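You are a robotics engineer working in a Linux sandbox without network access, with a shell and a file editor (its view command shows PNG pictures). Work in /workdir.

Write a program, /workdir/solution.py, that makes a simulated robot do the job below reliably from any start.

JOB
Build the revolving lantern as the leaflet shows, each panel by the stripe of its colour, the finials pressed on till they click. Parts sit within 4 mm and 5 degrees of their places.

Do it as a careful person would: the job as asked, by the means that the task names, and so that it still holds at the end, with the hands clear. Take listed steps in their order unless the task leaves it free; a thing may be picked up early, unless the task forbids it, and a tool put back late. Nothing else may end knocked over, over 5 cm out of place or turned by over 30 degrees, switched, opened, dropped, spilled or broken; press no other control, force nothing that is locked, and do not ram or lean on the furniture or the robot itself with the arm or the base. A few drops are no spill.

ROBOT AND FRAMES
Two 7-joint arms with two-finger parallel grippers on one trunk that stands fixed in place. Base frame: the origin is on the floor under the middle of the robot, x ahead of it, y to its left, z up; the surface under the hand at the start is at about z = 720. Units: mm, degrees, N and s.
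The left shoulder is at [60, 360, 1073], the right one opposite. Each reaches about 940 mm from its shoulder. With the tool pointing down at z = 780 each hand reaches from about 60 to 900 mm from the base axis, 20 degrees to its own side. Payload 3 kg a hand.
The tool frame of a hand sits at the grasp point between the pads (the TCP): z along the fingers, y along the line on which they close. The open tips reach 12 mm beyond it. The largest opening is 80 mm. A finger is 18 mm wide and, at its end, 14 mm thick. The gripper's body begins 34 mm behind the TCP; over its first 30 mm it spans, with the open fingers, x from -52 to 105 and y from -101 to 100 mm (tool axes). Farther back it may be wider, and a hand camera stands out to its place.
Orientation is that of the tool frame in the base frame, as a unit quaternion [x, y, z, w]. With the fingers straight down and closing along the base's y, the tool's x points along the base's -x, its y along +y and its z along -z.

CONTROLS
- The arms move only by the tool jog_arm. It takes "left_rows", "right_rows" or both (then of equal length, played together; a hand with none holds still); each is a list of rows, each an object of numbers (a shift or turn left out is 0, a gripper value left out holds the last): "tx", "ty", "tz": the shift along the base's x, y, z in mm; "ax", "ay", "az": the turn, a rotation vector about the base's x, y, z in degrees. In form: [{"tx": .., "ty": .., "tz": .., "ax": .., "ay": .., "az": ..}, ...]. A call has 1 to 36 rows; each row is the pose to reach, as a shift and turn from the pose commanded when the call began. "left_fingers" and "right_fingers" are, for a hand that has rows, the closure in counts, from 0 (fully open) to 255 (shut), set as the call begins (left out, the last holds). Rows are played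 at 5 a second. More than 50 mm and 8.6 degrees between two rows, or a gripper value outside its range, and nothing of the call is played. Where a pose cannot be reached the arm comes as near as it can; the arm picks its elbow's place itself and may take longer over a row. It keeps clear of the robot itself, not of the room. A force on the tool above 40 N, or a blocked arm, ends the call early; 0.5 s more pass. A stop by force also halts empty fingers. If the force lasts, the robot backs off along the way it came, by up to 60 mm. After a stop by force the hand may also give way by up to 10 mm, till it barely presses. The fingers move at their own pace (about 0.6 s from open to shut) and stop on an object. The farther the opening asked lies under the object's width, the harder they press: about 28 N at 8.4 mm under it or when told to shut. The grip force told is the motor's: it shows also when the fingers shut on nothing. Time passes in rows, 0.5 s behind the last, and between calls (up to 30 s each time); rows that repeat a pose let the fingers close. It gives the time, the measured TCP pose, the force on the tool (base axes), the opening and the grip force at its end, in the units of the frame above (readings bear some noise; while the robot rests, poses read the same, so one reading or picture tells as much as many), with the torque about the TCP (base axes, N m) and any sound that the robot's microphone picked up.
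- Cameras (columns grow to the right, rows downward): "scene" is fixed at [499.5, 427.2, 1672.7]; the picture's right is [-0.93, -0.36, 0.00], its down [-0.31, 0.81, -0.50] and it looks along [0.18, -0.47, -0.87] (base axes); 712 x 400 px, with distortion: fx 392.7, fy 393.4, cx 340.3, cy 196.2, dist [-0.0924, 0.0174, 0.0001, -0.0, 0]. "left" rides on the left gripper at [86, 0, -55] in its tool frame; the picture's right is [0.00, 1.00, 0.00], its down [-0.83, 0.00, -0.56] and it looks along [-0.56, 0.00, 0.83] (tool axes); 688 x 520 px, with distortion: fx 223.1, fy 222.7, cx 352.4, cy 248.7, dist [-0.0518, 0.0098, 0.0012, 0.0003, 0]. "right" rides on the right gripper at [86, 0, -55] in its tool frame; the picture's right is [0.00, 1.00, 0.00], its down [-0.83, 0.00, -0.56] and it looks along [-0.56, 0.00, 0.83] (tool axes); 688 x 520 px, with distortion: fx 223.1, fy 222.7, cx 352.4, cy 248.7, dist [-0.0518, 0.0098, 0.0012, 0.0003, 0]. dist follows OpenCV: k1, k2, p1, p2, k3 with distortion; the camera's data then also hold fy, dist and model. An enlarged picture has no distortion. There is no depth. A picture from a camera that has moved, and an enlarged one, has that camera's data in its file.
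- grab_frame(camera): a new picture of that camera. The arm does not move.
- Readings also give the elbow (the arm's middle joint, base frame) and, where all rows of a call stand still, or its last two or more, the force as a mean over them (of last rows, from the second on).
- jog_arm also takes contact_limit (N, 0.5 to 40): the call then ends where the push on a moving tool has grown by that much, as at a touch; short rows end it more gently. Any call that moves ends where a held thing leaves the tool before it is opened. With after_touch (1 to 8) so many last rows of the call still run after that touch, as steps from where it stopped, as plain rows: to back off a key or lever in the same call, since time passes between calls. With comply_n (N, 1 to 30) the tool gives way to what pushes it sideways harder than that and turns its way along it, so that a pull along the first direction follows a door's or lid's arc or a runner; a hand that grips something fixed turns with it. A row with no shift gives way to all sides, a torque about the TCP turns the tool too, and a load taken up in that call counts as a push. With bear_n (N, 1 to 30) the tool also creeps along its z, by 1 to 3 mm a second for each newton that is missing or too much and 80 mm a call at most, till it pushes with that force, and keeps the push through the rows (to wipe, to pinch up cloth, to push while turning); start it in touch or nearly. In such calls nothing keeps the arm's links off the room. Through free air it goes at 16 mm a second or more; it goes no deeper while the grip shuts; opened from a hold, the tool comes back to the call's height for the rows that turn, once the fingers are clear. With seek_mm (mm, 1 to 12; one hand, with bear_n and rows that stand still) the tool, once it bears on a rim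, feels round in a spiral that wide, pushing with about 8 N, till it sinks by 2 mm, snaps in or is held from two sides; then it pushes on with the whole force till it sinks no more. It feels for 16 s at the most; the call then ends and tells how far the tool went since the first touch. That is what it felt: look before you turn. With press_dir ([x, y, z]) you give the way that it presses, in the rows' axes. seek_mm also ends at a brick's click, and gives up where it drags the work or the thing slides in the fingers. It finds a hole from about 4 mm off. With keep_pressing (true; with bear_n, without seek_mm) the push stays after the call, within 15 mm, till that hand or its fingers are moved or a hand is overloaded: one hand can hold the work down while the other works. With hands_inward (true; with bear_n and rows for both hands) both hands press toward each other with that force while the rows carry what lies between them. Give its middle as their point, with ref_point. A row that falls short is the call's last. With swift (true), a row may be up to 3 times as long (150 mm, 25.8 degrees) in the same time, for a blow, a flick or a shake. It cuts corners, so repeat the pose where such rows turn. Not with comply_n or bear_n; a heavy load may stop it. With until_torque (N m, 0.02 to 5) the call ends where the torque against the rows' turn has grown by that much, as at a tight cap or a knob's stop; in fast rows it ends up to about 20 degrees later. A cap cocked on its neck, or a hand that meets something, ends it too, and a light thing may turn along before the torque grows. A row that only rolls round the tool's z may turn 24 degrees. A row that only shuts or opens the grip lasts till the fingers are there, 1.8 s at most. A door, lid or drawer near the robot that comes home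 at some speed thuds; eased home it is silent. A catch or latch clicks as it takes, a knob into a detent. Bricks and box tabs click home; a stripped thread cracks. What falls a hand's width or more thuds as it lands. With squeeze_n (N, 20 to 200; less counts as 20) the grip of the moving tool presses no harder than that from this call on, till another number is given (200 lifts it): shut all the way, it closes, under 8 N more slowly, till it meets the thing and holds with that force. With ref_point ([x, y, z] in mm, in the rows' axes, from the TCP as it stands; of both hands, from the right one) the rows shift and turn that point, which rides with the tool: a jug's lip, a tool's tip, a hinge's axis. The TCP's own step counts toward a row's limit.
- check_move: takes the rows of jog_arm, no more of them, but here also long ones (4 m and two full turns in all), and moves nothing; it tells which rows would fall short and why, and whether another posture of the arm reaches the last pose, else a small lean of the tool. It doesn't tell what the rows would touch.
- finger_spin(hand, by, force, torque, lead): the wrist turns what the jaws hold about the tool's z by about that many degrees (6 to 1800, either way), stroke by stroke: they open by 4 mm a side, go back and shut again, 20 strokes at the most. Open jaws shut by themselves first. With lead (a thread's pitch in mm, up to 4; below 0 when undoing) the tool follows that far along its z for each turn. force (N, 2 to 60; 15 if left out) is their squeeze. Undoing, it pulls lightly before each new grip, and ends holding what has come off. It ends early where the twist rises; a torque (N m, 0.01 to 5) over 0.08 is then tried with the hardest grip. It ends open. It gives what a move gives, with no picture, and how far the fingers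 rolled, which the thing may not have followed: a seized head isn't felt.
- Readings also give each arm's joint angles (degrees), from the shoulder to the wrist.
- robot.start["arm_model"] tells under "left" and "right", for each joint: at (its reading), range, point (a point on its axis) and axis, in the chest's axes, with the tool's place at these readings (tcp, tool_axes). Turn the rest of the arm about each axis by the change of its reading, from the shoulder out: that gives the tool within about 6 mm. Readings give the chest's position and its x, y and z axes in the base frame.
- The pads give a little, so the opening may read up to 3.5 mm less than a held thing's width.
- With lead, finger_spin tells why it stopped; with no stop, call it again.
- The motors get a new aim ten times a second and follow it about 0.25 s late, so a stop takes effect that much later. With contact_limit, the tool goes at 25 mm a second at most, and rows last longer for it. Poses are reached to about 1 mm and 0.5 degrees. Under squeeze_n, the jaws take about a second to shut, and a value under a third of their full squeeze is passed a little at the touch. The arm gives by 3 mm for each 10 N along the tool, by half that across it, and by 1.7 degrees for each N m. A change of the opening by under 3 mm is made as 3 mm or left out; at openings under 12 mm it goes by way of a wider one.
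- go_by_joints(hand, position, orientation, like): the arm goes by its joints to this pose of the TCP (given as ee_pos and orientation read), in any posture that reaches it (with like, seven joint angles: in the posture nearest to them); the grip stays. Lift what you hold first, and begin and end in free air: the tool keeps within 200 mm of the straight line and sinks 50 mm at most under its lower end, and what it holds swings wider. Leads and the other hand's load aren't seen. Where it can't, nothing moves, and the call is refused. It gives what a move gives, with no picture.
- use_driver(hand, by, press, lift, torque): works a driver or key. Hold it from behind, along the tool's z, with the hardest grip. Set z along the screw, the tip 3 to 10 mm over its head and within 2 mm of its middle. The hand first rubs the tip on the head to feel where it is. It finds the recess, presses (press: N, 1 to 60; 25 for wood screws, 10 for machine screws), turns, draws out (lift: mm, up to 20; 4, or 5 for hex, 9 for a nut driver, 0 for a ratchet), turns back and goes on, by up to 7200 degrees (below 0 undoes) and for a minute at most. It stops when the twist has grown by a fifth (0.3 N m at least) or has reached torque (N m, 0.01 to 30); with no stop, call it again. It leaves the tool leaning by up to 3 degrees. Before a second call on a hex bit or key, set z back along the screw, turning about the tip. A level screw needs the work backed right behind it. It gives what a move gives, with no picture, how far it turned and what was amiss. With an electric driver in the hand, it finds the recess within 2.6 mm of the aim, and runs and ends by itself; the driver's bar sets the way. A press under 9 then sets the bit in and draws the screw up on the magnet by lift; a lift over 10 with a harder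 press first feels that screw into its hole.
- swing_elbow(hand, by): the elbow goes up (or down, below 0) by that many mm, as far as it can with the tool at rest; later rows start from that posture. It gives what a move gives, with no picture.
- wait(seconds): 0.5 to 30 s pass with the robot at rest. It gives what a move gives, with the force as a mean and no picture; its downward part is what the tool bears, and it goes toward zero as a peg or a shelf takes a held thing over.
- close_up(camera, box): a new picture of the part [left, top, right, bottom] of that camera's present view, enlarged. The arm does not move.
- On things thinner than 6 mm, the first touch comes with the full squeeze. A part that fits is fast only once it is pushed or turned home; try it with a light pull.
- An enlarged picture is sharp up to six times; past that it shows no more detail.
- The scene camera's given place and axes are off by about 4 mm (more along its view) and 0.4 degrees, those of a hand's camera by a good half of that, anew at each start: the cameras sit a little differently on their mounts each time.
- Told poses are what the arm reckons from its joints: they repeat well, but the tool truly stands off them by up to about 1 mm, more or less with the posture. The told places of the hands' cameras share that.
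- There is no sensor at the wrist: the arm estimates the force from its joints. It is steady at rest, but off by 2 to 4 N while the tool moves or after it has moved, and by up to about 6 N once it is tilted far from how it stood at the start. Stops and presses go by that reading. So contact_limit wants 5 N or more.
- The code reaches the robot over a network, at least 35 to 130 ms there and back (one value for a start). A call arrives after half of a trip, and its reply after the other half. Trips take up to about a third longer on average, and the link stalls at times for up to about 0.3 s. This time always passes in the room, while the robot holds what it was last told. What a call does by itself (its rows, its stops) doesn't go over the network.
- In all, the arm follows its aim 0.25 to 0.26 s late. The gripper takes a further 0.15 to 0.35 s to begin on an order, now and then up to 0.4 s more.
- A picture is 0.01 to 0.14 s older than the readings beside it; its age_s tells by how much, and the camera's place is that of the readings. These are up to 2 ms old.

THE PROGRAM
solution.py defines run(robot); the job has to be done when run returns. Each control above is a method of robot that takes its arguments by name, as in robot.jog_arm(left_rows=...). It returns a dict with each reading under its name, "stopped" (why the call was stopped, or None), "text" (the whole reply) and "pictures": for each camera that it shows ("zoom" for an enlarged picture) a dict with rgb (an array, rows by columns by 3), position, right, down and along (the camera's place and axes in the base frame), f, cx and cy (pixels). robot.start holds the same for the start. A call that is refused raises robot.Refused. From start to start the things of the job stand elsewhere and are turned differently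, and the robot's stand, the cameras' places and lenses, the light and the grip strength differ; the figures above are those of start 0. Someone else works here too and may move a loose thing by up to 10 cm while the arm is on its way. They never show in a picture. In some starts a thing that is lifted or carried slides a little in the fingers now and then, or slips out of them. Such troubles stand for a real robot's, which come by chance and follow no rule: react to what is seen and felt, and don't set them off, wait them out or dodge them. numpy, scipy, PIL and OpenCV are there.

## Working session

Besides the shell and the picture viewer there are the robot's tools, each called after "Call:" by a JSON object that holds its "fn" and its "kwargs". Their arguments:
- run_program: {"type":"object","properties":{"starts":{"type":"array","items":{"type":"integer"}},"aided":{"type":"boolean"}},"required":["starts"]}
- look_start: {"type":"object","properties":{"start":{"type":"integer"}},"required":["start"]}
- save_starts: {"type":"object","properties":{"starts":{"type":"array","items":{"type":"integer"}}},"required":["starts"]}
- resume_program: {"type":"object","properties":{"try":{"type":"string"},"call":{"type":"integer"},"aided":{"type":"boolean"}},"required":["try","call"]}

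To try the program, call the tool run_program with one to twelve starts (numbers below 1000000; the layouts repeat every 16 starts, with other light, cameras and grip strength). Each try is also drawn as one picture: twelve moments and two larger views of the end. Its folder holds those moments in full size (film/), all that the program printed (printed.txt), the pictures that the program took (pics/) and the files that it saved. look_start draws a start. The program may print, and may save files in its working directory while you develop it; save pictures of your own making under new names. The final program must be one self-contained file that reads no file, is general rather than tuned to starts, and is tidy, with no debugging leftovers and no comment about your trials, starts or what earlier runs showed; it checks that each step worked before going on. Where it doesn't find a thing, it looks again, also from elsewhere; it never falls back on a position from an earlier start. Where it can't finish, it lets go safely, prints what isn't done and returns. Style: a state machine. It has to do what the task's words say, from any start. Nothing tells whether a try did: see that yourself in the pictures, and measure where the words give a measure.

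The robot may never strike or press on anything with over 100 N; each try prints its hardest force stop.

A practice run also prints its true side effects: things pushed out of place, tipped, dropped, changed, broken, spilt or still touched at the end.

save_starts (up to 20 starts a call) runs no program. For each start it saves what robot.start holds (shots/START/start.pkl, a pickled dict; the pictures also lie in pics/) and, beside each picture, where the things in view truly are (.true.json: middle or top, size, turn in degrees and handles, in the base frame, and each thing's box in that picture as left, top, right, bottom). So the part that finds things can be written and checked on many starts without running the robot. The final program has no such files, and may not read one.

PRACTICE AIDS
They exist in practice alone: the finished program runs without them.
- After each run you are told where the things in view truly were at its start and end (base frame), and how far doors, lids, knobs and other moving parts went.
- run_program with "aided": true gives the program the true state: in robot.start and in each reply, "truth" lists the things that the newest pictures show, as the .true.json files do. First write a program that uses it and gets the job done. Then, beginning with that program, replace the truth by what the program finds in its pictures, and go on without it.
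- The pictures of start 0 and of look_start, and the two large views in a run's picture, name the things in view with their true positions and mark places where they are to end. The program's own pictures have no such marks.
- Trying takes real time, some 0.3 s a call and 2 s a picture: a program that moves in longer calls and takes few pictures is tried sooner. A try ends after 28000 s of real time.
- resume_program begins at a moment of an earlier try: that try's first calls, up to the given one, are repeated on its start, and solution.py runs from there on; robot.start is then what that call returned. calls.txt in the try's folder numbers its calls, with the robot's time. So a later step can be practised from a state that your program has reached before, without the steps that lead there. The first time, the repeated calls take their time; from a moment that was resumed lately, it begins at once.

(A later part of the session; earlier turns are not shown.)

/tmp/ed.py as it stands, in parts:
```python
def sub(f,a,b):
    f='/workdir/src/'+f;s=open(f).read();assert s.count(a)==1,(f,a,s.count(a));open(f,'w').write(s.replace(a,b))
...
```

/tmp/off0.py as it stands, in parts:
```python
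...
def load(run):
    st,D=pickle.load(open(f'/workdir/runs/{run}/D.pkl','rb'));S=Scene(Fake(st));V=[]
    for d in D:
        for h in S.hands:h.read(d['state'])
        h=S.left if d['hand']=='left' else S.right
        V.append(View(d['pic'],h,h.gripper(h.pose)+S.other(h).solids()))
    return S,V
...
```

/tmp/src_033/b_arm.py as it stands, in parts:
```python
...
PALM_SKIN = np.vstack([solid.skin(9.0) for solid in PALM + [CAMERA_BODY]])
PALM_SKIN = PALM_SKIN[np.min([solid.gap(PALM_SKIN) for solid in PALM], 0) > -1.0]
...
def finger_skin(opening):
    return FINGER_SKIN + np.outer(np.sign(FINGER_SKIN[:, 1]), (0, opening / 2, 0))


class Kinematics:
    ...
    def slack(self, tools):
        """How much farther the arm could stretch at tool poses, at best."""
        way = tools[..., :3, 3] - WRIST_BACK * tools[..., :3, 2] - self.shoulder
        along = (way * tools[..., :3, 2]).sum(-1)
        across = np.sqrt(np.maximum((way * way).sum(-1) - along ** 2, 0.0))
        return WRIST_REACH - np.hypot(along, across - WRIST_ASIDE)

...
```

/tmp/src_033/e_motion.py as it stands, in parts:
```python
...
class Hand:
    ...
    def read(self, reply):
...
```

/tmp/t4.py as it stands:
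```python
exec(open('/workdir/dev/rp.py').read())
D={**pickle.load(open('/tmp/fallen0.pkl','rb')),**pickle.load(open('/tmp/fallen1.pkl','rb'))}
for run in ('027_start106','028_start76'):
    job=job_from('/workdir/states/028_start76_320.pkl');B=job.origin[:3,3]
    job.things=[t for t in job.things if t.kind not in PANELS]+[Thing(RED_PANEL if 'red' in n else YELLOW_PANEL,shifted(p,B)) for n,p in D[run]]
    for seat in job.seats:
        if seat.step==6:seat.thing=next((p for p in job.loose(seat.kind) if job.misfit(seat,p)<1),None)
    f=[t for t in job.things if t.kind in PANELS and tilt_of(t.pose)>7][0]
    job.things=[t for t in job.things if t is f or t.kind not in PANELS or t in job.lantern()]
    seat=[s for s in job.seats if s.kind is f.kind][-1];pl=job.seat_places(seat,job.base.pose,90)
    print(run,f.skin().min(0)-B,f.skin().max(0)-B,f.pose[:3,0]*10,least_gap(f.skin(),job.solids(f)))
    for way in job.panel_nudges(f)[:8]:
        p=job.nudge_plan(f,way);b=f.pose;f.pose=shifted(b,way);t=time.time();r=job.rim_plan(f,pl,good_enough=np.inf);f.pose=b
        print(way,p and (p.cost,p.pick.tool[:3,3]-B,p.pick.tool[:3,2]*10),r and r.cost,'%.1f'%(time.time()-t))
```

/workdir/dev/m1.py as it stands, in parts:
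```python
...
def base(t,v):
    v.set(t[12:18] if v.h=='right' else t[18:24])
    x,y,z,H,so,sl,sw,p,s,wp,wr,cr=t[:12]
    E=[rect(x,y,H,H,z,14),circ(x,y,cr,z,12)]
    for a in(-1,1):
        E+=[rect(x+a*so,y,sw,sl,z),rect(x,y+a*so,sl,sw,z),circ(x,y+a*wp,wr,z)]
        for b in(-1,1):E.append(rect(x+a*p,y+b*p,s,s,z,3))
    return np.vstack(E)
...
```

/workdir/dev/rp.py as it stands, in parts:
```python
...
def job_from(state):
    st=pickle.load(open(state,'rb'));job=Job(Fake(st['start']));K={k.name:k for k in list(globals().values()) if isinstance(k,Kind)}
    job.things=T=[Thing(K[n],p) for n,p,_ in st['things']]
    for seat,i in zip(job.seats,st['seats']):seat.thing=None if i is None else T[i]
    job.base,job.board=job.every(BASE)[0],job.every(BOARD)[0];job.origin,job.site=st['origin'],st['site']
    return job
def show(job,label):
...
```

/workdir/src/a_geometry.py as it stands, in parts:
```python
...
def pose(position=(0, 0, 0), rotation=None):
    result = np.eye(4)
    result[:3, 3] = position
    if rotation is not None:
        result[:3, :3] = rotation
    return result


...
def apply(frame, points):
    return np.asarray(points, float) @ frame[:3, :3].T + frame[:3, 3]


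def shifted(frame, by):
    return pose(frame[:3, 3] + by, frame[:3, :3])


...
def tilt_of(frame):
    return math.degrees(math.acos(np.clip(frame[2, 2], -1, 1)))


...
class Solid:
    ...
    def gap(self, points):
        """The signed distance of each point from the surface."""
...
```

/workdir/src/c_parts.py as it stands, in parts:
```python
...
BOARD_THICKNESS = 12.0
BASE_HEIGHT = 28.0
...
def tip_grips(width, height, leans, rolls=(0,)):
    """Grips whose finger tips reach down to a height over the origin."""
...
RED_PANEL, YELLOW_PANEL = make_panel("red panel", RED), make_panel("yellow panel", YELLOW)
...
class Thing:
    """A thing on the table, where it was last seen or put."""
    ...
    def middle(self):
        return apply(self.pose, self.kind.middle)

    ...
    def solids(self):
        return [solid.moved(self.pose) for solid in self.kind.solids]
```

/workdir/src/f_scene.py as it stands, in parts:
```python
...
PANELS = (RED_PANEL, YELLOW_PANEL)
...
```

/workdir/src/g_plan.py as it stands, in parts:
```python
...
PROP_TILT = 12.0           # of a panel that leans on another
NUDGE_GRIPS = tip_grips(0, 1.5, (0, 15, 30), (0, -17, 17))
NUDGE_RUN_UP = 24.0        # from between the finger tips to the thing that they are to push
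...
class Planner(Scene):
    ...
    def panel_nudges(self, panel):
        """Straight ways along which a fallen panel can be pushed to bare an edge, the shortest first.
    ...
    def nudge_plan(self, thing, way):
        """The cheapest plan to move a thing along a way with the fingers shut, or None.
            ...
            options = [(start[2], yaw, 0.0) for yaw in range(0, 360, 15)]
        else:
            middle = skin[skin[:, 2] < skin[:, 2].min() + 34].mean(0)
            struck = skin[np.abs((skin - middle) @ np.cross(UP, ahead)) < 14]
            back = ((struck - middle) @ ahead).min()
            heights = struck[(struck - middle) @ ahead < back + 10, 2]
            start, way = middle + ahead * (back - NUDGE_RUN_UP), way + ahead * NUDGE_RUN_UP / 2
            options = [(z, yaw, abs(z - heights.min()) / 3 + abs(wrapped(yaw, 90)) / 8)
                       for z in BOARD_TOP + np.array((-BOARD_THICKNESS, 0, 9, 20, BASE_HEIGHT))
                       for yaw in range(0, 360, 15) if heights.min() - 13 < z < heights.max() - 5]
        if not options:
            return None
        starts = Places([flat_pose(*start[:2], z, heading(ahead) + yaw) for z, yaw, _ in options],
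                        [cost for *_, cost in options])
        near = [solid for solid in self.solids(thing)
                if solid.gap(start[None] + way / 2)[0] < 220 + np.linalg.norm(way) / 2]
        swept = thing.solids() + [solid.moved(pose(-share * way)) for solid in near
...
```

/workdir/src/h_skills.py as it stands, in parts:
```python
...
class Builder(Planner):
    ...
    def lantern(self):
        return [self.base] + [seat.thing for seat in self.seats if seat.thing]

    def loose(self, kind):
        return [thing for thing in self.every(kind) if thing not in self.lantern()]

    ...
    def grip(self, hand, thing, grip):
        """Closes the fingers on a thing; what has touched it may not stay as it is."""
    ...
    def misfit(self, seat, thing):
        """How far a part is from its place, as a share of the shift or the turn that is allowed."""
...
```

```bash
cd /workdir && sed -n 270,292p src/i_job.py && cat src/c_parts.py | sed -n 1,338p
```

```text
        self.fetches += 1
        self.travel(hand, pick.above, pick.posture, pick.opening)
        thing.in_doubt = not self.confirm(thing, hand)
        tool = thing.kind.twin(thing.pose, pick.frame) @ inverse(pick.frame) @ pick.tool
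        if thing.in_doubt or distance(tool, pick.tool) > 3.5 or angle_between(tool, pick.tool) > 4:
            thing.views = []
            return self.choose
        pick.tool = tool
        if thing is self.base or self.task.is_nudge:
            return self.drag if thing is self.base else self.nudge
        self.reach(hand, thing, pick)
        return self.tip_up if self.task.arc else self.grasp

    def tip_up(self):
        """Lifts a panel's edge on a finger till the panel slopes as the pads do."""
        task, hand = self.task, self.task.hand
        way = [shifted(task.pick.tool, shift) for shift in task.arc]
        self.glide(hand, way, step=4.0, contact_limit=2 * TOUCH)
        if distance(hand.pose, way[-1]) > GIVE:
            raise Trouble("the fingers met something while they tipped a panel up")
        task.pick = Stance(Places(way[-1] @ inverse(task.grip.tool)), 0, way[-1], task.pick.opening, 0.0)
        return self.grasp

# ----------------------------------------------------------------------------------------------
# The kinds of things. Each has its origin in the middle of its underside and z up its axis.
# ----------------------------------------------------------------------------------------------
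TABLE_TOP = 720.0
BOARD_THICKNESS = 12.0
BASE_HEIGHT = 28.0
POST_OFFSET = 58.0         # from the lantern's axis to a post's, along either side
WELL_OFFSET = 31.0
WELL_DEPTH = 6.0
TENON_LENGTH = 20.0
BAR_LENGTH = 120.0         # of the grooved part of a post
PEG_LENGTH = 18.0
SPINDLE_DEPTH = 21.0       # how far the spindle's foot sinks into the base
CAROUSEL_LIFT = 44.0       # how high the carousel's rim hangs over the base
CROWN_THICKNESS = 8.0
LEAFLET_SLOPE = 65.0
ANY, DARK, WHITE, RED, YELLOW, GOLD, WOOD, PALE = range(8)
CORNERS = [(1, 1), (-1, 1), (-1, -1), (1, -1)]


def edgelets(points, tangents, first, second, outward, colour):
    """Rows that each describe a short piece of an edge.

    It shows where just one of the faces with the normals first and second is turned to the eye.
    The colour lies on the side that outward points away from."""
    return np.hstack([np.broadcast_to(column, np.shape(points))
                      for column in (points, tangents, first, second, outward)]
                     + [np.full((len(points), 1), colour)])


def spaced(start, end, spacing):
    start, end = np.array(start, float), np.array(end, float)
    count = max(1, round(np.linalg.norm(end - start) / spacing))
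    return start + np.outer((np.arange(count) + 0.5) / count, end - start)


def box_edges(solid, spacing, colour):
    rows = []
    for along in range(3):
        tangent, one, other = np.roll(solid.frame[:3, :3].T, -along, 0)
        half = np.roll(solid.half, -along)
        for a, b in CORNERS:
            middle = solid.frame[:3, 3] + a * half[1] * one + b * half[2] * other
            points = spaced(middle - half[0] * tangent, middle + half[0] * tangent, spacing)
            rows.append(edgelets(points, tangent, a * one, b * other, a * one + b * other, colour))
    return np.vstack(rows)


def lathe_edges(profile, spacing, colour, facets=48):
    """The edges of a turned body whose profile runs up its outside as (radius, height)."""
    radial, rows = circle(facets), []
    around = np.cross(UP, radial)
    profile = np.array(profile, float)
    slopes = [unit(step) for step in np.diff(profile, axis=0)]
    normals = [radial * dh - UP * dr for dr, dh in slopes]
    before, after = (turn((0, 0, sign * 180 / facets)).T for sign in (-1, 1))
    for i, (dr, dh) in enumerate(slopes):
        if abs(dh) > 0.1:
            rows += [edgelets(radial * r + UP * h, radial * dr + UP * dh, normals[i] @ before,
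                              normals[i] @ after, normals[i], colour)
                     for r, h in spaced(profile[i], profile[i + 1], spacing)]
        if i and slopes[i - 1][0] * dh > slopes[i - 1][1] * dr:
            r, h = profile[i]
            rim = edgelets(radial * r + UP * h, around, normals[i - 1], normals[i],
                           normals[i - 1] + normals[i], colour)
            rows.append(rim[::max(1, round(spacing * facets / (6.3 * r)))])
    return np.vstack(rows)


def ring_mark(middle, radius, spacing, colour, facing=UP):
    """The border of a round patch or hole in a level face."""
    radial = circle(max(8, round(6.3 * radius / spacing)))
    return edgelets(middle + radius * radial, np.cross(UP, radial), facing, 0.0, radial, colour)


def frame_mark(middle, across, along, spacing, colour, inside=True):
    """The border of a rectangle with these half sides, seen from where their product points."""
    middle, across, along = (np.array(vector, float) for vector in (middle, across, along))
    facing = unit(np.cross(across, along))
    return np.vstack([edgelets(spaced(middle + out - side, middle + out + side, spacing),
                               unit(side), facing, 0.0, unit(out) * (1 if inside else -1), colour)
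                      for out, side in ((across, along), (-across, along),
                                        (along, across), (-along, across))])


def spots(colour, xs, ys, zs):
    """Rows of a point and the colour that shows there."""
    return np.array([(x, y, z, colour) for x in xs for y in ys for z in zs], float)


def ring_spots(colour, radius, height, count=8):
    return np.c_[circle(count) * radius + UP * height, np.full(count, colour)]


class Grip:
    """A way to hold a thing: the tool's pose in the thing's frame, and what speaks against it.

    The fingers come to it wider open than the thing is by one of the spares."""

    def __init__(self, tool, width, penalty, spares=(16, 11, 7)):
        self.tool, self.width, self.penalty, self.spares = tool, width, penalty, spares


def grips(width, holds, leans, rolls=(0,), penalty=0.0):
    """Grips that close along the thing's y; each hold is a point for the pads and its penalty."""
    result = []
    for (point, extra), lean, roll, spin in itertools.product(holds, leans, rolls, (0, 180)):
        rotation = tool_rotation(0, lean, spin, roll)
        cost = penalty + extra + 0.05 * abs(lean) + 0.2 * abs(roll) + spin / 180
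        if lean or not spin:
            result.append(Grip(pose(point - PAD_MIDDLE * rotation[:, 2], rotation), width, cost))
    return result


def tip_grips(width, height, leans, rolls=(0,)):
    """Grips whose finger tips reach down to a height over the origin."""
    result = grips(width, [(0 * UP, 0)], leans, rolls)
    for grip in result:
        tips = apply(grip.tool, finger_skin(width))
        lowest = tips[tips[:, 2] < tips[:, 2].min() + 0.01].mean(0)
        grip.tool = shifted(grip.tool, height * UP - lowest * (1, 0, 1))
    return result


class Kind:
    """What is known of a kind of thing.

    Turns tells how many turns about z leave it the same. It is sought where the colours of its
    inner spots show and those of its outer ones don't. Its rests are its poses on a level support:
    upright, and turned by each of the falls, the first of which lays it down."""

    def __init__(self, name, solids, edges=(), turns=1, inner=(), outer=(), falls=(), ways=()):
        self.name, self.solids, self.turns = name, solids, turns
        self.is_round = turns > 4
        self.edges = np.vstack(edges) if edges else None
        self.inner = np.vstack(inner) if inner else None
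        self.outer = np.vstack(outer) if outer else None
        self.grips = sorted(ways, key=lambda grip: grip.penalty)
        self.symmetries = np.array([flat_pose(0, 0, 0, 360 * i / turns) for i in range(turns)])
        self.skin = np.vstack([solid.skin(max(6.0, solid.reach / 10)) for solid in solids])
        self.middle = (self.skin.min(0) + self.skin.max(0)) / 2
        self.radius = float(np.linalg.norm(self.skin - self.middle, axis=1).max())
        self.top = UP * self.skin[:, 2].max()
        self.upside_down = None        # the turn onto its head, if that leaves it the same
        self.rests = [np.eye(4)] + [
            pose(np.r_[-(fall @ self.middle)[:2], -(self.skin @ fall[2]).min()], fall)
            for fall in map(turn, falls)]

    def twin(self, frame, like):
        """Of the poses in which it looks as at the frame, the one nearest to another."""
        if self.upside_down is not None and frame[:3, 2] @ like[:3, 2] < 0:
            frame = frame @ self.upside_down
        relative = frame[:3, :3].T @ like[:3, :3]
        yaw = heading((relative[0, 0] + relative[1, 1], relative[1, 0] - relative[0, 1]))
        return frame @ flat_pose(0, 0, 0, yaw - (0 if self.is_round else wrapped(yaw, 360 / self.turns)))


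def tilts(*angles, axis=(0, 1, 0)):
    return np.outer(angles, axis)


def make_board():
    slab = box((-162, 162), (-421, 421), (0, BOARD_THICKNESS))
    return Kind("board", [slab], [frame_mark(UP * BOARD_THICKNESS, (162, 0, 0), (0, 421, 0), 20, PALE)],
                turns=2)


def make_leaflet():
    leaning = pose(rotation=turn((0, 90 - LEAFLET_SLOPE, 0)))
    sheet = box((0, 2), (-210, 210), (0, 297)).moved(leaning)
    backing = box((2, 40), (-210, 210), (0, 297)).moved(leaning)
    inner = spots(WHITE, [0], np.linspace(-200, 200, 9), (8, 40, 100))
    outer = np.vstack([spots(WHITE, [0], (-222, 222), (100, 150, 200)),
                       spots(WHITE, [-16], np.linspace(-200, 200, 9), [-6])])
    for rows in (inner, outer):
        rows[:, :3] = apply(leaning, rows[:, :3])
    return Kind("leaflet", [sheet, backing], [box_edges(sheet, 15, WHITE)], 1, [inner], [outer])


def make_base():
    top = BASE_HEIGHT
    block = box((-80, 80), (-80, 80), (0, top))
    edges = [box_edges(block, 8, ANY), ring_mark(UP * top, 6.3, 3, DARK)]
    inner, outer = [], []
    for side in (-1, 1):
        edges += [frame_mark((71 * side, 0, top), (5, 0, 0), (0, 40, 0), 4, RED),
                  frame_mark((0, 71 * side, top), (40, 0, 0), (0, 5, 0), 4, YELLOW)]
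        along = np.linspace(-34, 34, 5)
        inner += [spots(RED, [71 * side], along, [top]), spots(YELLOW, along, [71 * side], [top])]
        outer += [spots(RED, [50 * side], along, [top]), spots(YELLOW, along, [50 * side], [top])]
    edges += [frame_mark((POST_OFFSET * x, POST_OFFSET * y, top), (6.4, 0, 0), (0, 6.4, 0), 4, DARK)
              for x, y in CORNERS]
    ways = tip_grips(2 * WELL_OFFSET - 30, top - WELL_DEPTH, (-20, -10, 0, 10, 20))
    return Kind("base", [block], edges, 2, inner, outer, (), ways)


def make_tea_light():
    edges = [lathe_edges([(0, 0), (17.5, 0), (17.5, 17.4), (0, 17.4)], 4, WHITE),
             ring_mark(UP * 17.4, 17.5, 2.5, WHITE),
             lathe_edges([(2.4, 18), (3.5, 22), (3.6, 26), (2.7, 30.5), (1.4, 33), (0, 34)], 3, YELLOW)]
    holds = [((x, 0, h), abs(x) / 3 + abs(h - 16) / 3) for x in (0, -5, 5) for h in (16, 19)]
    ways = grips(35, holds, (-10, 0, 10, 15, 20, 25, 30, 35, 40), (0, -10, 10))
    ways += grips(35, [((x, 0, 12), 4) for x in (0, -4)], (45, 55, 65))
    ways += grips(35, [((-4, 0, 9), 4)], (90, 115, 140))
    ways += grips(7.2, [((x, 0, 30.5), 6 + abs(x) / 6) for x in (-3, -6)], (15, 20, 22.5, 25, 30))
    return Kind("tea light", [cylinder(17.5, (0, 17.4)), cylinder(3, (17.4, 33))], edges, 36,
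                [ring_spots(WHITE, 12, 14)], [ring_spots(WHITE, 27, 14)],
                tilts(90, 137), ways)


def make_spindle():
    edges = [lathe_edges([(0, 0), (5.2, 0), (6, 1), (6, 46), (3.8, 46), (3.8, 112), (0.7, 118),
                          (0, 118)], 3, WOOD)]
    heights = (34, 42, 58, 74, 90, 106)
    ways = grips(7.6, [((0, 0, 94), 0), ((-6.5, 0, 94), 6)], range(0, 71, 10))
    ways += grips(7.6, [((-6.5, 0, height), 8) for height in (62, 106)], (50, 70, 90, 110, 130))
    ways += grips(12, [((-6, 0, height), 8) for height in (36, 10)], (50, 70, 90, 110, 130))
    return Kind("spindle", [cylinder(6, (0, 46)), cylinder(3.8, (46, 113)), cylinder(1, (113, 118))],
                edges, 24, [spots(WOOD, [0], [0], heights)],
                [ring_spots(WOOD, 9, height, 4) for height in heights[2:]],
                tilts(90, 78, 102, 62, 118), ways)


def make_carousel():
    edges = [lathe_edges([(0, 0), (28.5, 0), (28.5, 54), (0, 54)], 4, ANY),
             ring_mark(UP * 54, 28.5, 4, ANY), ring_mark(UP * 67.5, 5.9, 2, WOOD),
             lathe_edges([(6.3, 58), (6.3, 67)], 2, WOOD)]
    holds = [((x, 0, h), abs(x) / 2 + (h - 66) / 2) for x in (0, -4, 4) for h in (66.5, 68, 69.5)]
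    return Kind("carousel", [cylinder(28.5, (0, 54.5)), cylinder(6.3, (54.5, 68))], edges, 36,
                [ring_spots(RED, 18, 54)], [ring_spots(RED, 40, 54)], tilts(90, 152),
                grips(12.8, holds, range(-10, 81, 10)) + grips(57, [((-6, 0, 40), 10)], (60, 90, 120, 150)))


def make_post():
    top = TENON_LENGTH + BAR_LENGTH
    bars = [box((2.5 * x, 9.5 * x), (2.5 * y, 9.5 * y), (TENON_LENGTH, top)) for x, y in CORNERS]
    tenon = box((-6, 6), (-6, 6), (0, TENON_LENGTH))
    core = box((-5, 5), (-5, 5), (TENON_LENGTH, top))
    end = top + PEG_LENGTH
    edges = [box_edges(bar, 5, WOOD) for bar in bars] + [
        box_edges(tenon, 3, WOOD), lathe_edges([(4.1, top), (4.1, end - 3), (2.45, end), (0, end)], 3, WOOD)]
    heights = (40, 80, 120, 136)
    ways = grips(19, [((0, 0, 127), 0), ((-4, 0, 127), 4)], range(0, 71, 10))
    ways += grips(19, [((-4, 0, height), 8) for height in (132, 115, 80, 45, 27)], (45, 65, 90, 115, 135))
    ways += grips(12, [((-3, 0, 9), 12)], (65, 90, 115, 135)) + grips(8.2, [((-3, 0, 150), 12)], (45, 65, 90, 115))
    return Kind("post", bars + [tenon, core, cylinder(4.1, (top, end))], edges, 4,
                [spots(WOOD, (-5, 5), (-5, 5), heights)],
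                [ring_spots(WOOD, 22, height, 6) for height in heights[1:]],
                tilts(90, 81, 99, 70, 110, 55, 125), ways)


def make_panel(name, colour):
    sheet = box((-52, 52), (-1.5, 1.5), (0, 118))
    edges = [box_edges(sheet, 5, WOOD)]
    edges += [frame_mark((0, 1.5 * side, 59), (-43.1 * side, 0, 0), (0, 0, 52.1), 6, colour)
              for side in (-1, 1)]
    inner = [spots(colour, (-31, 31), [0], (30, 44, 76, 92)), spots(colour, (-16, 0, 16), [0], [100])]
    outer = [spots(colour, (-60, 60), [0], (44, 76, 100)), spots(colour, (-30, 0, 30), [0], [128]),
             spots(colour, (-30, 0, 30), (-14, 14), [104])]
    holds = [((x, 0, h), abs(x) / 15 + (h - 109) / 2) for x in (0, -20, 20, 38) for h in (109, 113)]
    kind = Kind(name, [sheet], edges, 2, inner, outer, tilts(90, 78, 62, 45, 28, 14, axis=(1, 0, 0)),
                grips(3, holds, (0, 5, 10, 20, 30, 40)))
    kind.upside_down = pose(kind.top, turn((180, 0, 0)))
    return kind


def panel_rim(frame, span, places, leans):
    """An edge of a panel: a frame whose z points off it, the span to the other edge, and its grips."""
    holds = [((x, 0, depth), cost + (depth + 9) / 2) for x, cost in places for depth in (-9, -6, -3)]
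    return frame, span, [Grip(frame @ grip.tool, 3, grip.penalty + 4 * ((frame @ grip.tool)[2, 0] < -0.7))
                         for grip in grips(3, holds, leans)]


def make_crown():
    top = CROWN_THICKNESS
    beams = [box((-73, 73), (47, 73), (0, top)).moved(flat_pose(0, 0, 0, 90 * i)) for i in range(4)]
    edges = [box_edges(box((-73, 73), (-73, 73), (0, top)), 6, RED),
             frame_mark(UP * top, (47, 0, 0), (0, 47, 0), 6, RED, inside=False)]
    edges += [ring_mark((POST_OFFSET * x, POST_OFFSET * y, top), 5.8, 4, ANY) for x, y in CORNERS]
    along = (-40, 0, 40)
    inner = [spots(RED, along, (-60, 60), [top]), spots(RED, (-60, 60), along, [top]),
             spots(RED, (-68, 68), (-68, 68), [top])]
    outer = [spots(RED, along, (-84, 84), [top]), spots(RED, (-84, 84), along, [top]),
             spots(RED, (-34, 34), (-34, 0, 34), [top])]
    holds = [((0, y, h), (h - 7) / 2) for y in (-60, 60) for h in (7, 11.3)]
    return Kind("crown", beams, edges, 4, inner, outer, tilts(8, 18, 32, 50),
                grips(26, holds, range(0, 41, 10)))


def make_finial():
    profile = [(0, 0), (7.5, 0), (8.1, 0.6), (8.3, 11.3), (8.7, 14.5), (8, 17), (7.1, 19), (5.8, 21),
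               (3.5, 23), (1.2, 24.5), (0, 24.7)]
    holds = [((x, 0, h), abs(x) / 4 + (h - 15) / 2) for x in (0, -4.5, 4.5) for h in (15, 18)]
    ways = grips(18, holds, range(0, 91, 5))
    for skew, width in ((0, 18), (-25, 21), (25, 21), (90, 25)):
        across = pose((0, 0, 13), turn((0, -90, 0)) @ turn((0, 0, skew)))
        ways += [Grip(across @ grip.tool, width, grip.penalty)
                 for grip in grips(width, [(4 * UP, 4 + min(abs(skew), 2))], (-25, -12, 0, 12, 25))]
    return Kind("finial", [cylinder(8.1, (0, 17)), cylinder(5, (17, 22)), cylinder(1, (22, 25))],
                [lathe_edges(profile, 1.5, GOLD)], 36, [spots(YELLOW, (-3, 3), (-3, 3), (6, 14))],
                [ring_spots(YELLOW, 19, 10)], tilts(87), ways)


BOARD, LEAFLET, BASE = make_board(), make_leaflet(), make_base()
TEA_LIGHT, SPINDLE, CAROUSEL = make_tea_light(), make_spindle(), make_carousel()
POST, CROWN, FINIAL = make_post(), make_crown(), make_finial()
RED_PANEL, YELLOW_PANEL = make_panel("red panel", RED), make_panel("yellow panel", YELLOW)
PANEL_RIMS = [panel_rim(pose(RED_PANEL.top), 118, [(x, (x / 27) ** 2) for x in (0, -22, 22, -42, 42, -53, 53)], (0, 15, 30)),
              panel_rim(pose((-52, 0, 59), turn((0, -90, 0))), 104, [(x, 2) for x in (5, 20, 35, 48)],
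                        (-10, -25, -40, -55))]
RAILS = Kind("rails", [box((-40, 40), (2 * side, 11 * side), (0, 19)) for side in (-1, 1)])
BATTENS = Kind("battens", [box((-81, 81), (28 * side, 42 * side), (0, 8)) for side in (-1, 1)])
RACK = Kind("rack", [box((-15.5, 15.5), (-25, 25), (0, 20))])
STRIPES = [box((64, 78), (-42, 42), (26, BASE_HEIGHT)).moved(flat_pose(0, 0, 0, 90 * i)) for i in range(4)]
TABLE = box((300, 1500), (-1200, 1200), (TABLE_TOP - 200, TABLE_TOP))


class Thing:
    """A thing on the table, where it was last seen or put."""

    def __init__(self, kind, frame):
        self.kind, self.pose = kind, frame
        self.views = []                # good pictures of it where it is now
        self.support = None            # the thing that it leans on
        self.is_aside = False          # whether a hand has put it where it is
        self.sunk = 0.0                # how far it has to be lifted to come free
        self.in_doubt = False          # whether it may be somewhere else

    def middle(self):
        return apply(self.pose, self.kind.middle)

    def skin(self):
        return apply(self.pose, self.kind.skin)

    def solids(self):
        return [solid.moved(self.pose) for solid in self.kind.solids]
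```

```bash
cd /workdir && time python /tmp/t4.py
```

```text
027_start106 [ -64.3 -185.4   -0.5] [ 54.1 -80.9   2.9] [  0. -10.  -0.] -0.5180825977059778
[-170.    -0.7    0. ] None 26.959276508365182 2.2
028_start76 [ -65.4 -107.8   -0.3] [ 42.5 -57.1 112.8] [-9.9 -1.  -0. ] -1.3382055451747372
[-24.9  -2.6   0. ] None 14.78452955967493 0.2
[-39.8  -4.1   0. ] None 12.066708643639398 0.2
real	0m24.664s
user	0m23.970s
sys	0m0.175s
```

```bash
cd /workdir && grep -n "def finger_skin" -A14 src/*.py; grep -n "PALM_SKIN\|PALM_CORNERS\|^CAMERA_BODY\|^PALM\b\|^PALM =" src/[a-f]*.py | head -20; cat > /tmp/t5.py <<'E'
exec(open('/workdir/dev/rp.py').read())
D={**pickle.load(open('/tmp/fallen0.pkl','rb')),**pickle.load(open('/tmp/fallen1.pkl','rb'))}
for run in ('027_start106','028_start76'):
    job=job_from('/workdir/states/028_start76_320.pkl');B=job.origin[:3,3]
    job.things=[t for t in job.things if t.kind not in PANELS]+[Thing(RED_PANEL if 'red' in n else YELLOW_PANEL,shifted(p,B)) for n,p in D[run]]
    for seat in job.seats:
        if seat.step==6:seat.thing=next((p for p in job.loose(seat.kind) if job.misfit(seat,p)<1),None)
    f=[t for t in job.things if t.kind in PANELS and tilt_of(t.pose)>7][0]
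    job.things=[t for t in job.things if t is f or t.kind not in PANELS or t in job.lantern()]
    print(run,B,job.base.pose[:3,3]-B)
    for t in job.things:print('  ',t.kind.name,t.middle()-B)
    way=job.panel_nudges(f)[0]
    st=job.stance
    stats={}
    def stance(hand,grip,places,solids,limit,barred):
        if not barred:
            tools=places.frames@grip.tool
            best=None
            for i,t in enumerate(tools):
                sl=hand.arm.slack(t)
                if sl<0:continue
                gp=[(s.gap(apply(t,PALM_SKIN)).min(),k) for k,s in enumerate(solids)];gf=[(s.gap(apply(t,finger_skin(7))).min(),k) for k,s in enumerate(solids)]
                r=(min(min(gp)[0]-3,min(gf)[0]-.8),min(gp),min(gf),t[:3,3]-B,t[:3,2]*10,t[:3,1]*10,solids[min(gp)[1]].frame[:3,3]-B,solids[min(gf)[1]].frame[:3,3]-B)
                if best is None or r[0]>best[0]:best=r
            if best:print(hand.name,best)
        return st(hand,grip,places,solids,limit,barred)
    job.stance=stance
    print(job.nudge_plan(f,way))
E
timeout 500 python /tmp/t5.py | cut -c1-330
```

```text
src/b_arm.py:31:def finger_skin(opening):
src/b_arm.py-32-    return FINGER_SKIN + np.outer(np.sign(FINGER_SKIN[:, 1]), (0, opening / 2, 0))
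src/b_arm.py-33-
src/b_arm.py-34-
src/b_arm.py-35-class Kinematics:
src/b_arm.py-36-    """Joint angles to poses and back, for many postures at once."""
src/b_arm.py-37-
src/b_arm.py-38-    def __init__(self, start, hand):
src/b_arm.py-39-        model = start["arm_model"][hand]
src/b_arm.py-40-        chest = pose(start["chest position"], np.array(start["chest axes"], float).T)
src/b_arm.py-41-        self.zero = np.array(model["at"], float)
src/b_arm.py-42-        self.limits = np.array(model["range"], float)
src/b_arm.py-43-        self.points = apply(chest, model["point"])
src/b_arm.py-44-        self.axes = np.array([chest[:3, :3] @ unit(axis) for axis in model["axis"]])
src/b_arm.py-45-        axes = Rotation.from_matrix(np.array(model["tool_axes"], float).T).as_matrix()
src/b_arm.py:9:PALM = [box((-17, 17), (-98, 98), (-44, -34)), box((-23, 23), (-101, 101), (-68, -42)),
src/b_arm.py:14:CAMERA_BODY = box((72, 107), (-21, 21), (-77, -38))
src/b_arm.py:15:PALM_SKIN = np.vstack([solid.skin(9.0) for solid in PALM + [CAMERA_BODY]])
src/b_arm.py:16:PALM_SKIN = PALM_SKIN[np.min([solid.gap(PALM_SKIN) for solid in PALM], 0) > -1.0]
src/b_arm.py:17:PALM_CORNERS = PALM_SKIN[np.unique((PALM_SKIN @ np.vstack([circle(16) + z * UP for z in (0.3, 0.8, 2)]).T).argmax(0))]
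src/e_motion.py:172:        skin = [PALM_SKIN[::2], finger_skin(opening)[::2], finger_skin(hand.opening)[1::2]]
src/e_motion.py:325:            elif least_gap(apply(tools[i], PALM_SKIN[::3]), solids) >= 20:
027_start106 [ 760.1 -180.   731.6] [0.4 0.6 0.4]
   base [ 0.4  0.6 14.4]
   board [-42.3  -0.2  -6. ]
   leaflet [221.9  55.9 114.4]
   rails [ -44.1 -362.7    9.9]
   rails [  21.2 -225.4    9.9]
   rails [ -45.1 -225.7    9.9]
   rails [  20.8 -362.6    9.9]
   crown [ -0.3 270.4  11.4]
   battens [ -0.4 270.3   4.4]
   post [ 57.9 -57.7  87.5]
   post [58.3 58.6 87.7]
   post [-57.4  58.3  87. ]
   post [-57.1 -57.5  86.4]
   rack [-147.4  300.2   10.4]
   rack [-146.2  250.    10.4]
   rack [-146.2  350.5   10.4]
   rack [-146.2  200.    10.4]
   spindle [ 0.5  0.6 66.4]
   rack [-146.2  399.2   10.4]
   tea light [-0.2 31.2 38.8]
   tea light [ -0.4 -30.7  38.8]
   finial [-149.9   29.5   12.1]
   finial [-74.1 398.3  13. ]
   finial [-182.7 -132.1   13.2]
   finial [-163.   118.3   12.6]
   carousel [ -0.    1.1 106.1]
   yellow panel [  -5.1 -133.1    1.2]
right (np.float64(-6.499018276143698), (np.float64(-2.2535404244499286), 399), (np.float64(-5.699018276143698), 572), array([  -5.1, -133.1,   18.7]), array([  0.,   0., -10.]), array([8.6, 5. , 0. ]), array([-29.1, -63.4,  87.4]), array([ -12.9, -131.6,    9.2]))
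right (np.float64(-6.2939911364828225), (np.float64(6.12493311520238), 399), (np.float64(-5.493991136482823), 572), array([  -6. , -132.9,   22.3]), array([ 2.8, -0.7, -9.6]), array([-9.2,  2.4, -2.9]), array([-29.1, -63.4,  87.4]), array([ -12.9, -131.6,    9.2]))
right (np.float64(-6.366894714724276), (np.float64(11.174001526411262), 82), (np.float64(-5.566894714724276), 572), array([  -4.3, -133.3,   22.3]), array([-2.8,  0.7, -9.6]), array([-9.2,  2.4,  2.9]), array([  95.7, -225.2,    9.9]), array([ -12.9, -131.6,    9.2]))
right (np.float64(-6.501373141744263), (np.float64(1.2918762380264717), 178), (np.float64(-5.701373141744263), 572), array([  -7. , -130. ,   20.1]), array([-1.3,  2.2, -9.7]), array([-8.6, -5. ,  0. ]), array([ 80.6, -64. ,  88.6]), array([ -12.9, -131.6,    9.2]))
right (np.float64(-6.629927953424148), (np.float64(-3.629927953424148), 432), (np.float64(-5.701373141744263), 572), array([  -7. , -130. ,   20.1]), array([-1.3,  2.2, -9.7]), array([ 8.6,  5. , -0. ]), array([-23.1, -57.4,  87.4]), array([ -12.9, -131.6,    9.2]))
right (np.float64(-6.623574656367233), (np.float64(-3.623574656367233), 435), (np.float64(-5.644240851169648), 572), array([  -8.7, -132. ,   23.6]), array([-0.8,  3.7, -9.2]), array([-4.7, -8.3, -2.9]), array([ 27.9, -57.2,  87.4]), array([ -12.9, -131.6,    9.2]))
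right (np.float64(-6.213353764209335), (np.float64(-2.846140941234985), 399), (np.float64(-5.413353764209335), 572), array([  -6.2, -136.7,   23.6]), array([-3.7, -0.8, -9.2]), array([-8.3,  4.7,  2.9]), array([-29.1, -63.4,  87.4]), array([ -12.9, -131.6,    9.2]))
right (np.float64(-4.602131278653747), (np.float64(-1.6021312786537474), 408), (np.float64(-3.737851125378282), 572), array([  -2. , -131.1,   23.6]), array([-0.2,  3.8, -9.2]), array([-6.8,  6.7,  2.9]), array([-51.1, -63.5,  87.3]), array([ -12.9, -131.6,    9.2]))
right (np.float64(-5.941388348503665), (np.float64(-2.9413883485036654), 177), (np.float64(-3.737851125378282), 572), array([  -2. , -131.1,   23.6]), array([-0.2,  3.8, -9.2]), array([ 6.8, -6.7, -2.9]), array([ 63.6, -64.1,  88.6]), array([ -12.9, -131.6,    9.2]))
right (np.float64(-6.652946633866692), (np.float64(-3.6529466338666916), 430), (np.float64(-5.416185996448345), 572), array([  -5.1, -133.1,   20.6]), array([ 4.3,  2.5, -8.7]), array([-5. ,  8.6,  0. ]), array([-57.1, -57.5,  87.4]), array([ -12.9, -131.6,    9.2]))
right (np.float64(-6.518718505814405), (np.float64(-3.518718505814405), 432), (np.float64(-5.531783949355265), 572), array([  -5.2, -133.1,   20.6]), array([-2.5,  4.3, -8.7]), array([ 8.6,  5. , -0. ]), array([-23.1, -57.4,  87.4]), array([ -12.9, -131.6,    9.2]))
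right (np.float64(-6.805354514103456), (np.float64(-3.8053545141034566), 107), (np.float64(-4.5955784708427325), 572), array([  -5.6, -133.8,   24.1]), array([-3.1,  4.7, -8.3]), array([-4.7, -8.3, -2.9]), array([  80.4, -225.2,    9.9]), array([ -12.9, -131.6,    9.2]))
right (np.float64(-5.395578470842732), (np.float64(-1.9831731909374686), 403), (np.float64(-4.5955784708427325), 572), array([  -5.6, -133.8,   24.1]), array([-3.1,  4.7, -8.3]), array([4.7, 8.3, 2.9]), array([ 38.9, -63.1,  87.4]), array([ -12.9, -131.6,    9.2]))
right (np.float64(-5.811227654475662), (np.float64(-2.811227654475662), 115), (np.float64(-3.493042974395941), 572), array([  -4.7, -133.7,   24.1]), array([ 3. ,  4.7, -8.3]), array([-4.8,  8.3,  2.9]), array([  16.4, -225.4,    9.9]), array([ -12.9, -131.6,    9.2]))
right (np.float64(-5.768548386048952), (np.float64(-2.7685483860489515), 435), (np.float64(-4.613775227322551), 572), array([  -4.4, -132.9,   24.1]), array([-3.8,  4.2, -8.3]), array([ 9.2,  2.5, -2.9]), array([ 27.9, -57.2,  87.4]), array([ -12.9, -131.6,    9.2]))
None
028_start76 [ 760.1 -180.   731.6] [0.4 0.6 0.4]
   base [ 0.4  0.6 14.4]
   board [-42.3  -0.2  -6. ]
   leaflet [221.9  55.9 114.4]
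   rails [ -44.1 -362.7    9.9]
   rails [  21.2 -225.4    9.9]
   rails [ -45.1 -225.7    9.9]
   rails [  20.8 -362.6    9.9]
   crown [ -0.3 270.4  11.4]
   battens [ -0.4 270.3   4.4]
   post [ 57.9 -57.7  87.5]
   post [58.3 58.6 87.7]
   post [-57.4  58.3  87. ]
   post [-57.1 -57.5  86.4]
   rack [-147.4  300.2   10.4]
   rack [-146.2  250.    10.4]
   rack [-146.2  350.5   10.4]
   rack [-146.2  200.    10.4]
   spindle [ 0.5  0.6 66.4]
   rack [-146.2  399.2   10.4]
   tea light [-0.2 31.2 38.8]
   tea light [ -0.4 -30.7  38.8]
   finial [-149.9   29.5   12.1]
   finial [-74.1 398.3  13. ]
   finial [-182.7 -132.1   13.2]
   finial [-163.   118.3   12.6]
   carousel [ -0.    1.1 106.1]
   red panel [57.3  0.3 87.3]
   yellow panel [ 0.3 58.6 87.4]
   yellow panel [  0.9 -57.1  89.6]
   red panel [-11.5 -82.5  56.3]
right (np.float64(-6.45429050853885), (np.float64(-3.4542905085388496), 67), (np.float64(-4.345090248986622), 5), array([ 65.7, -88.5,  33.9]), array([  0.,   0., -10.]), array([ 9.1, -4.1,  0. ]), array([ 82.4, -55.2,  88.5]), array([ 0.4,  0.6, 14.4]))
right (np.float64(-5.692695016250554), (np.float64(-2.6926950162505543), 68), (np.float64(-0.9979323544745261), 0), array([ 64.8, -88.6,  45.5]), array([ 2.9,  0.3, -9.6]), array([-9.5, -1. , -2.9]), array([ 94.7, -53.9,  88.5]), array([-11.5, -82.5,  56.3]))
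right (np.float64(-7.268041716248045), (np.float64(-4.268041716248045), 66), (np.float64(-1.7118155241459099), 57), array([ 65.4, -89.3,  45.5]), array([ 1.2,  2.7, -9.6]), array([3.9, 8.7, 2.9]), array([ 70.2, -56.5,  88.5]), array([ 63.6, -64.1,  88.6]))
right (np.float64(-6.73494792049577), (np.float64(-3.7349479204957703), 66), (np.float64(-4.187867716933567), 6), array([ 64.4, -85.1,  35.3]), array([-0.9,  2.4, -9.7]), array([-9.3, -3.6,  0. ]), array([ 70.2, -56.5,  88.5]), array([12.6,  1.9, 14.4]))
right (np.float64(-6.1575047145465085), (np.float64(-3.1575047145465085), 68), (np.float64(-2.408093631754133), 66), array([ 68.5, -90.8,  43.3]), array([ 2. , -1.6, -9.7]), array([-6.3, -7.8, -0. ]), array([ 94.7, -53.9,  88.5]), array([ 70.2, -56.5,  88.5]))
right (np.float64(-5.807234493019668), (np.float64(-2.807234493019668), 60), (np.float64(2.3248859543387184), 58), array([ 63.6, -85.4,  46.9]), array([ 1.7,  3.4, -9.2]), array([-8.9, -3.4, -2.9]), array([100.4, -60.2,  88.6]), array([ 75.8, -62.8,  88.6]))
right (np.float64(-5.696225169008275), (np.float64(-2.696225169008275), 152), (np.float64(-1.5009060685849176), 57), array([ 62.3, -86.9,  46.9]), array([-0.2,  3.8, -9.2]), array([6. , 7.4, 2.9]), array([-20.3, -53.7,  87.4]), array([ 63.6, -64.1,  88.6]))
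right (np.float64(-6.39095450113027), (np.float64(-3.390954501130271), 53), (np.float64(-1.1092703403803932), 57), array([ 68.7, -86.2,  46.9]), array([-0.6,  3.8, -9.2]), array([-7.4,  6. ,  2.9]), array([ 51.6, -63.4,  88.5]), array([ 63.6, -64.1,  88.6]))
right (np.float64(-6.390954501130277), (np.float64(-3.3909545011302766), 53), (np.float64(-1.1092703403803932), 57), array([ 68.7, -86.2,  46.9]), array([-0.6,  3.8, -9.2]), array([ 7.4, -6. , -2.9]), array([ 51.6, -63.4,  88.5]), array([ 63.6, -64.1,  88.6]))
right (np.float64(-5.600910256347874), (np.float64(-2.6009102563478743), 57), (np.float64(2.720469468561074), 0), array([ 65.7, -88.5,  43.8]), array([ 0.8,  4.9, -8.7]), array([-9.9,  1.6,  0. ]), array([ 63.6, -64.1,  88.6]), array([-11.5, -82.5,  56.3]))
right (np.float64(-6.991632331934717), (np.float64(-3.991632331934717), 150), (np.float64(-0.80384144500135), 0), array([ 65.7, -88.5,  43.8]), array([ 3.2,  3.9, -8.7]), array([ 7.8, -6.3, -0. ]), array([-44.8, -56.2,  87.4]), array([-11.5, -82.5,  56.3]))
right (np.float64(-1.4089301655372513), (np.float64(1.5910698344627487), 60), (np.float64(1.8311986401298768), 58), array([ 65.1, -88.9,  47.4]), array([-0.9,  5.5, -8.3]), array([-7.7, -5.6, -2.9]), array([100.4, -60.2,  88.6]), array([ 75.8, -62.8,  88.6]))
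right (np.float64(-4.479910715726927), (np.float64(-1.479910715726927), 227), (np.float64(4.20674836173428), 58), array([ 65. , -88.7,  47.4]), array([ 0.6,  5.6, -8.3]), array([8.9, 3.4, 2.9]), array([ 25.5, -54.5,  89.6]), array([ 75.8, -62.8,  88.6]))
right (np.float64(-4.495604168328443), (np.float64(-1.4956041683284431), 226), (np.float64(2.9010692034920496), 53), array([ 66.4, -88.8,  47.4]), array([-0.3,  5.6, -8.3]), array([-8.7,  3.9,  2.9]), array([ 13.2, -55.8,  89.6]), array([ 51.6, -63.4,  88.5]))
right (np.float64(-6.181739066769021), (np.float64(-3.1817390667690204), 52), (np.float64(1.9422030646924997), 5), array([ 66.4, -88.8,  39.4]), array([-0.3,  5.6, -8.3]), array([ 8.7, -3.9, -2.9]), array([ 89. , -47.6,  88.5]), array([ 0.4,  0.6, 14.4]))
None
```

```bash
cd /workdir && python - <<'E'
exec(open('/workdir/dev/ed.py').read())
sub('g_plan.py','tip_grips(0, 1.5, (0, 15, 30), (0, -17, 17))','tip_grips(0, 1.5, (0, 15, 30, 45), (0, -17, 17))')
E
cat > /tmp/t6.py <<'E'
exec(open('/workdir/dev/rp.py').read())
D={**pickle.load(open('/tmp/fallen0.pkl','rb')),**pickle.load(open('/tmp/fallen1.pkl','rb'))}
for run in sys.argv[1:]:
    job=job_from('/workdir/states/028_start76_320.pkl');B=job.origin[:3,3]
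    job.things=[t for t in job.things if t.kind not in PANELS]+[Thing(RED_PANEL if 'red' in n else YELLOW_PANEL,shifted(p,B)) for n,p in D[run]]
    for seat in job.seats:
        if seat.step==6:seat.thing=next((p for p in job.loose(seat.kind) if job.misfit(seat,p)<1),None)
    f=[t for t in job.things if t.kind in PANELS and tilt_of(t.pose)>7]
    show(job,'%s %s %.0f'%(run,f[0].middle()-B,tilt_of(f[0].pose)))
E
(timeout 280 python /tmp/t6.py 027_start106 &  timeout 280 python /tmp/t6.py 028_start76; wait)
```

```text
027_start106 [  -5.1 -133.1    1.2] 90 nudge finial [  0.5 201.8   0.3] right c1.3 direct open 34 hold [ 0.  0. 18.] [  0.   0. -10.] tcp [-182.9 -132.3   18.7] z [  0.  -0. -10.] to [-182.4   69.5    1. ] 2s
028_start76 [-11.5 -82.5  56.3] 18 nudge None None NONE 16s
```

```bash
cd /workdir && sed -i "s/for run in ('027_start106','028_start76')/for run in ('028_start76',)/; s/    for t in job.things:print('  ',t.kind.name,t.middle()-B)//" /tmp/t5.py && timeout 500 python /tmp/t5.py | cut -c1-300 | sed 's/np.float64//g; s/array//g' | tail -12; sed -n 1,34p src/b_arm.py; grep -n "def tool_rotation" -A10 src/a_geometry.py
```

```text
right ((-6.991632331934717), ((-3.991632331934717), 150), ((-0.80384144500135), 0), ([ 65.7, -88.5,  43.8]), ([ 3.2,  3.9, -8.7]), ([ 7.8, -6.3, -0. ]), ([-44.8, -56.2,  87.4]), ([-11.5, -82.5,  56.3]))
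right ((-1.4089301655372513), ((1.5910698344627487), 60), ((1.8311986401298768), 58), ([ 65.1, -88.9,  47.4]), ([-0.9,  5.5, -8.3]), ([-7.7, -5.6, -2.9]), ([100.4, -60.2,  88.6]), ([ 75.8, -62.8,  88.6]))
right ((-4.479910715726927), ((-1.479910715726927), 227), ((4.20674836173428), 58), ([ 65. , -88.7,  47.4]), ([ 0.6,  5.6, -8.3]), ([8.9, 3.4, 2.9]), ([ 25.5, -54.5,  89.6]), ([ 75.8, -62.8,  88.6]))
right ((-4.495604168328443), ((-1.4956041683284431), 226), ((2.9010692034920496), 53), ([ 66.4, -88.8,  47.4]), ([-0.3,  5.6, -8.3]), ([-8.7,  3.9,  2.9]), ([ 13.2, -55.8,  89.6]), ([ 51.6, -63.4,  88.5]))
right ((-6.181739066769021), ((-3.1817390667690204), 52), ((1.9422030646924997), 5), ([ 66.4, -88.8,  39.4]), ([-0.3,  5.6, -8.3]), ([ 8.7, -3.9, -2.9]), ([ 89. , -47.6,  88.5]), ([ 0.4,  0.6, 14.4]))
right ((-7.805948592166597), ((-4.805948592166597), 9), ((-3.328193174140308), 5), ([ 63.5, -91.3,  35.4]), ([ 4.5,  5.5, -7.1]), ([-7.8,  6.3,  0. ]), ([-42.3,  -0.2,  -6. ]), ([ 0.4,  0.6, 14.4]))
right ((-5.971102468770024), ((-2.9711024687700243), 65), ((2.4665731040944827), 5), ([ 64.3, -91.8,  43.4]), ([ 2.9,  6.5, -7.1]), ([ 9.1, -4.1, -0. ]), ([ 57.9, -57.7,  88.5]), ([ 0.4,  0.6, 14.4]))
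right ((-8.851303353455123), ((-5.851303353455123), 12), ((6.441292486536376), 0), ([ 65.5, -92.1,  46.9]), ([ 1.3,  7.2, -6.8]), ([-9.5, -1. , -2.9]), ([-5.5,  3.6, -6. ]), ([-11.5, -82.5,  56.3]))
right ((-4.386962706248053), ((-1.3869627062480534), 53), ((5.770078005232997), 0), ([ 66.4, -92. ,  46.9]), ([-0.6,  7.3, -6.8]), ([8.9, 3.4, 2.9]), ([ 51.6, -63.4,  88.5]), ([-11.5, -82.5,  56.3]))
right ((-8.851633681227867), ((-5.851633681227867), 12), ((4.854829301491843), 0), ([ 65.8, -92.1,  46.9]), ([-0.9,  7.3, -6.8]), ([-9.4,  1.5,  2.9]), ([-5.5,  3.6, -6. ]), ([-11.5, -82.5,  56.3]))
right ((-4.711305719333413), ((-1.7113057193334127), 72), ((4.978781317759019), 0), ([ 64.8, -92. ,  46.9]), ([ 1. ,  7.3, -6.8]), ([ 8.7, -3.9, -2.9]), ([ 94.5, -53.7, 157.5]), ([-11.5, -82.5,  56.3]))
None
# ----------------------------------------------------------------------------------------------
# The shape and the kinematics of an arm.
# ----------------------------------------------------------------------------------------------
FINGER_TIP = 12.0          # how far the pads reach beyond the TCP
PAD_MIDDLE = 3.0           # where the middle of the pads lies along the tool
WRIST_BACK = 207.0         # from the TCP back to the level of the wrist
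WRIST_ASIDE = 88.0         # from the tool's axis to the middle of the wrist
WRIST_REACH = 715.0        # from the shoulder to the wrist, a little short of full stretch
PALM = [box((-17, 17), (-98, 98), (-44, -34)), box((-23, 23), (-101, 101), (-68, -42)),
        box((-29, 29), (-104, 101), (-100, -68)), box((-52, -28), (-14, 14), (-83, -41)),
        box((28, 55), (-7, 7), (-96, -70)), box((55, 75), (-7, 7), (-84, -58)),
        cylinder(45, (-160, -106)), box((-36, 36), (20, 88), (-148, -106)),
        box((-12, 12), (-106, -30), (-116, -100))]
CAMERA_BODY = box((72, 107), (-21, 21), (-77, -38))
PALM_SKIN = np.vstack([solid.skin(9.0) for solid in PALM + [CAMERA_BODY]])
PALM_SKIN = PALM_SKIN[np.min([solid.gap(PALM_SKIN) for solid in PALM], 0) > -1.0]
PALM_CORNERS = PALM_SKIN[np.unique((PALM_SKIN @ np.vstack([circle(16) + z * UP for z in (0.3, 0.8, 2)]).T).argmax(0))]


def finger_solids(opening):
    """Both fingers in the tool frame, at an opening."""
    sections = [(9, (0, 14), (-6, 8)), (7, (0, 14), (8, FINGER_TIP)), (9.5, (7, 20), (-15, -6)),
                (10, (11, 26), (-34, -15))]
    return [box((-half, half), side * (opening / 2 + np.array(y)), z)
            for side in (-1, 1) for half, y, z in sections]


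FINGER_SKIN = np.vstack([solid.skin(5.0) for solid in finger_solids(0.2)])


def finger_skin(opening):
    return FINGER_SKIN + np.outer(np.sign(FINGER_SKIN[:, 1]), (0, opening / 2, 0))


98:def tool_rotation(towards, lean, spin=0.0, roll=0.0):
99-    """A tool that leans from straight down towards a heading.
100-
101-    With spin 0 its camera is under it, with spin 180 on top; roll tips the closing line."""
102-    return (turn((0, 0, towards)) @ turn((roll, 0, 0)) @ turn((0, -lean, 0))
103-            @ turn((0, 0, spin)) @ TOOL_DOWN)
104-
105-
106-def circle(count):
107-    angles = np.linspace(0, 2 * np.pi, count, endpoint=False)
108-    return np.c_[np.cos(angles), np.sin(angles), np.zeros(count)]
```

```bash
cd /workdir && python - <<'E'
exec(open('/workdir/dev/ed.py').read())
sub('g_plan.py','np.array((-BOARD_THICKNESS, 0, 9, 20, BASE_HEIGHT))','np.array((-BOARD_THICKNESS, 0, 9, 20, BASE_HEIGHT, 42))')
E
timeout 280 python /tmp/t6.py 028_start76
```

```text
028_start76 [-11.5 -82.5  56.3] 18 nudge red panel [-36.8  -3.8   0. ] right c28.0 direct open 16 hold [-3.5  0.6 18.5] [ 7.1 -2.1 -6.8] tcp [ 66.4 -92.   60.9] z [-0.6  7.3 -6.8] to [ -46.2 -104.8    0.3] 11s
```

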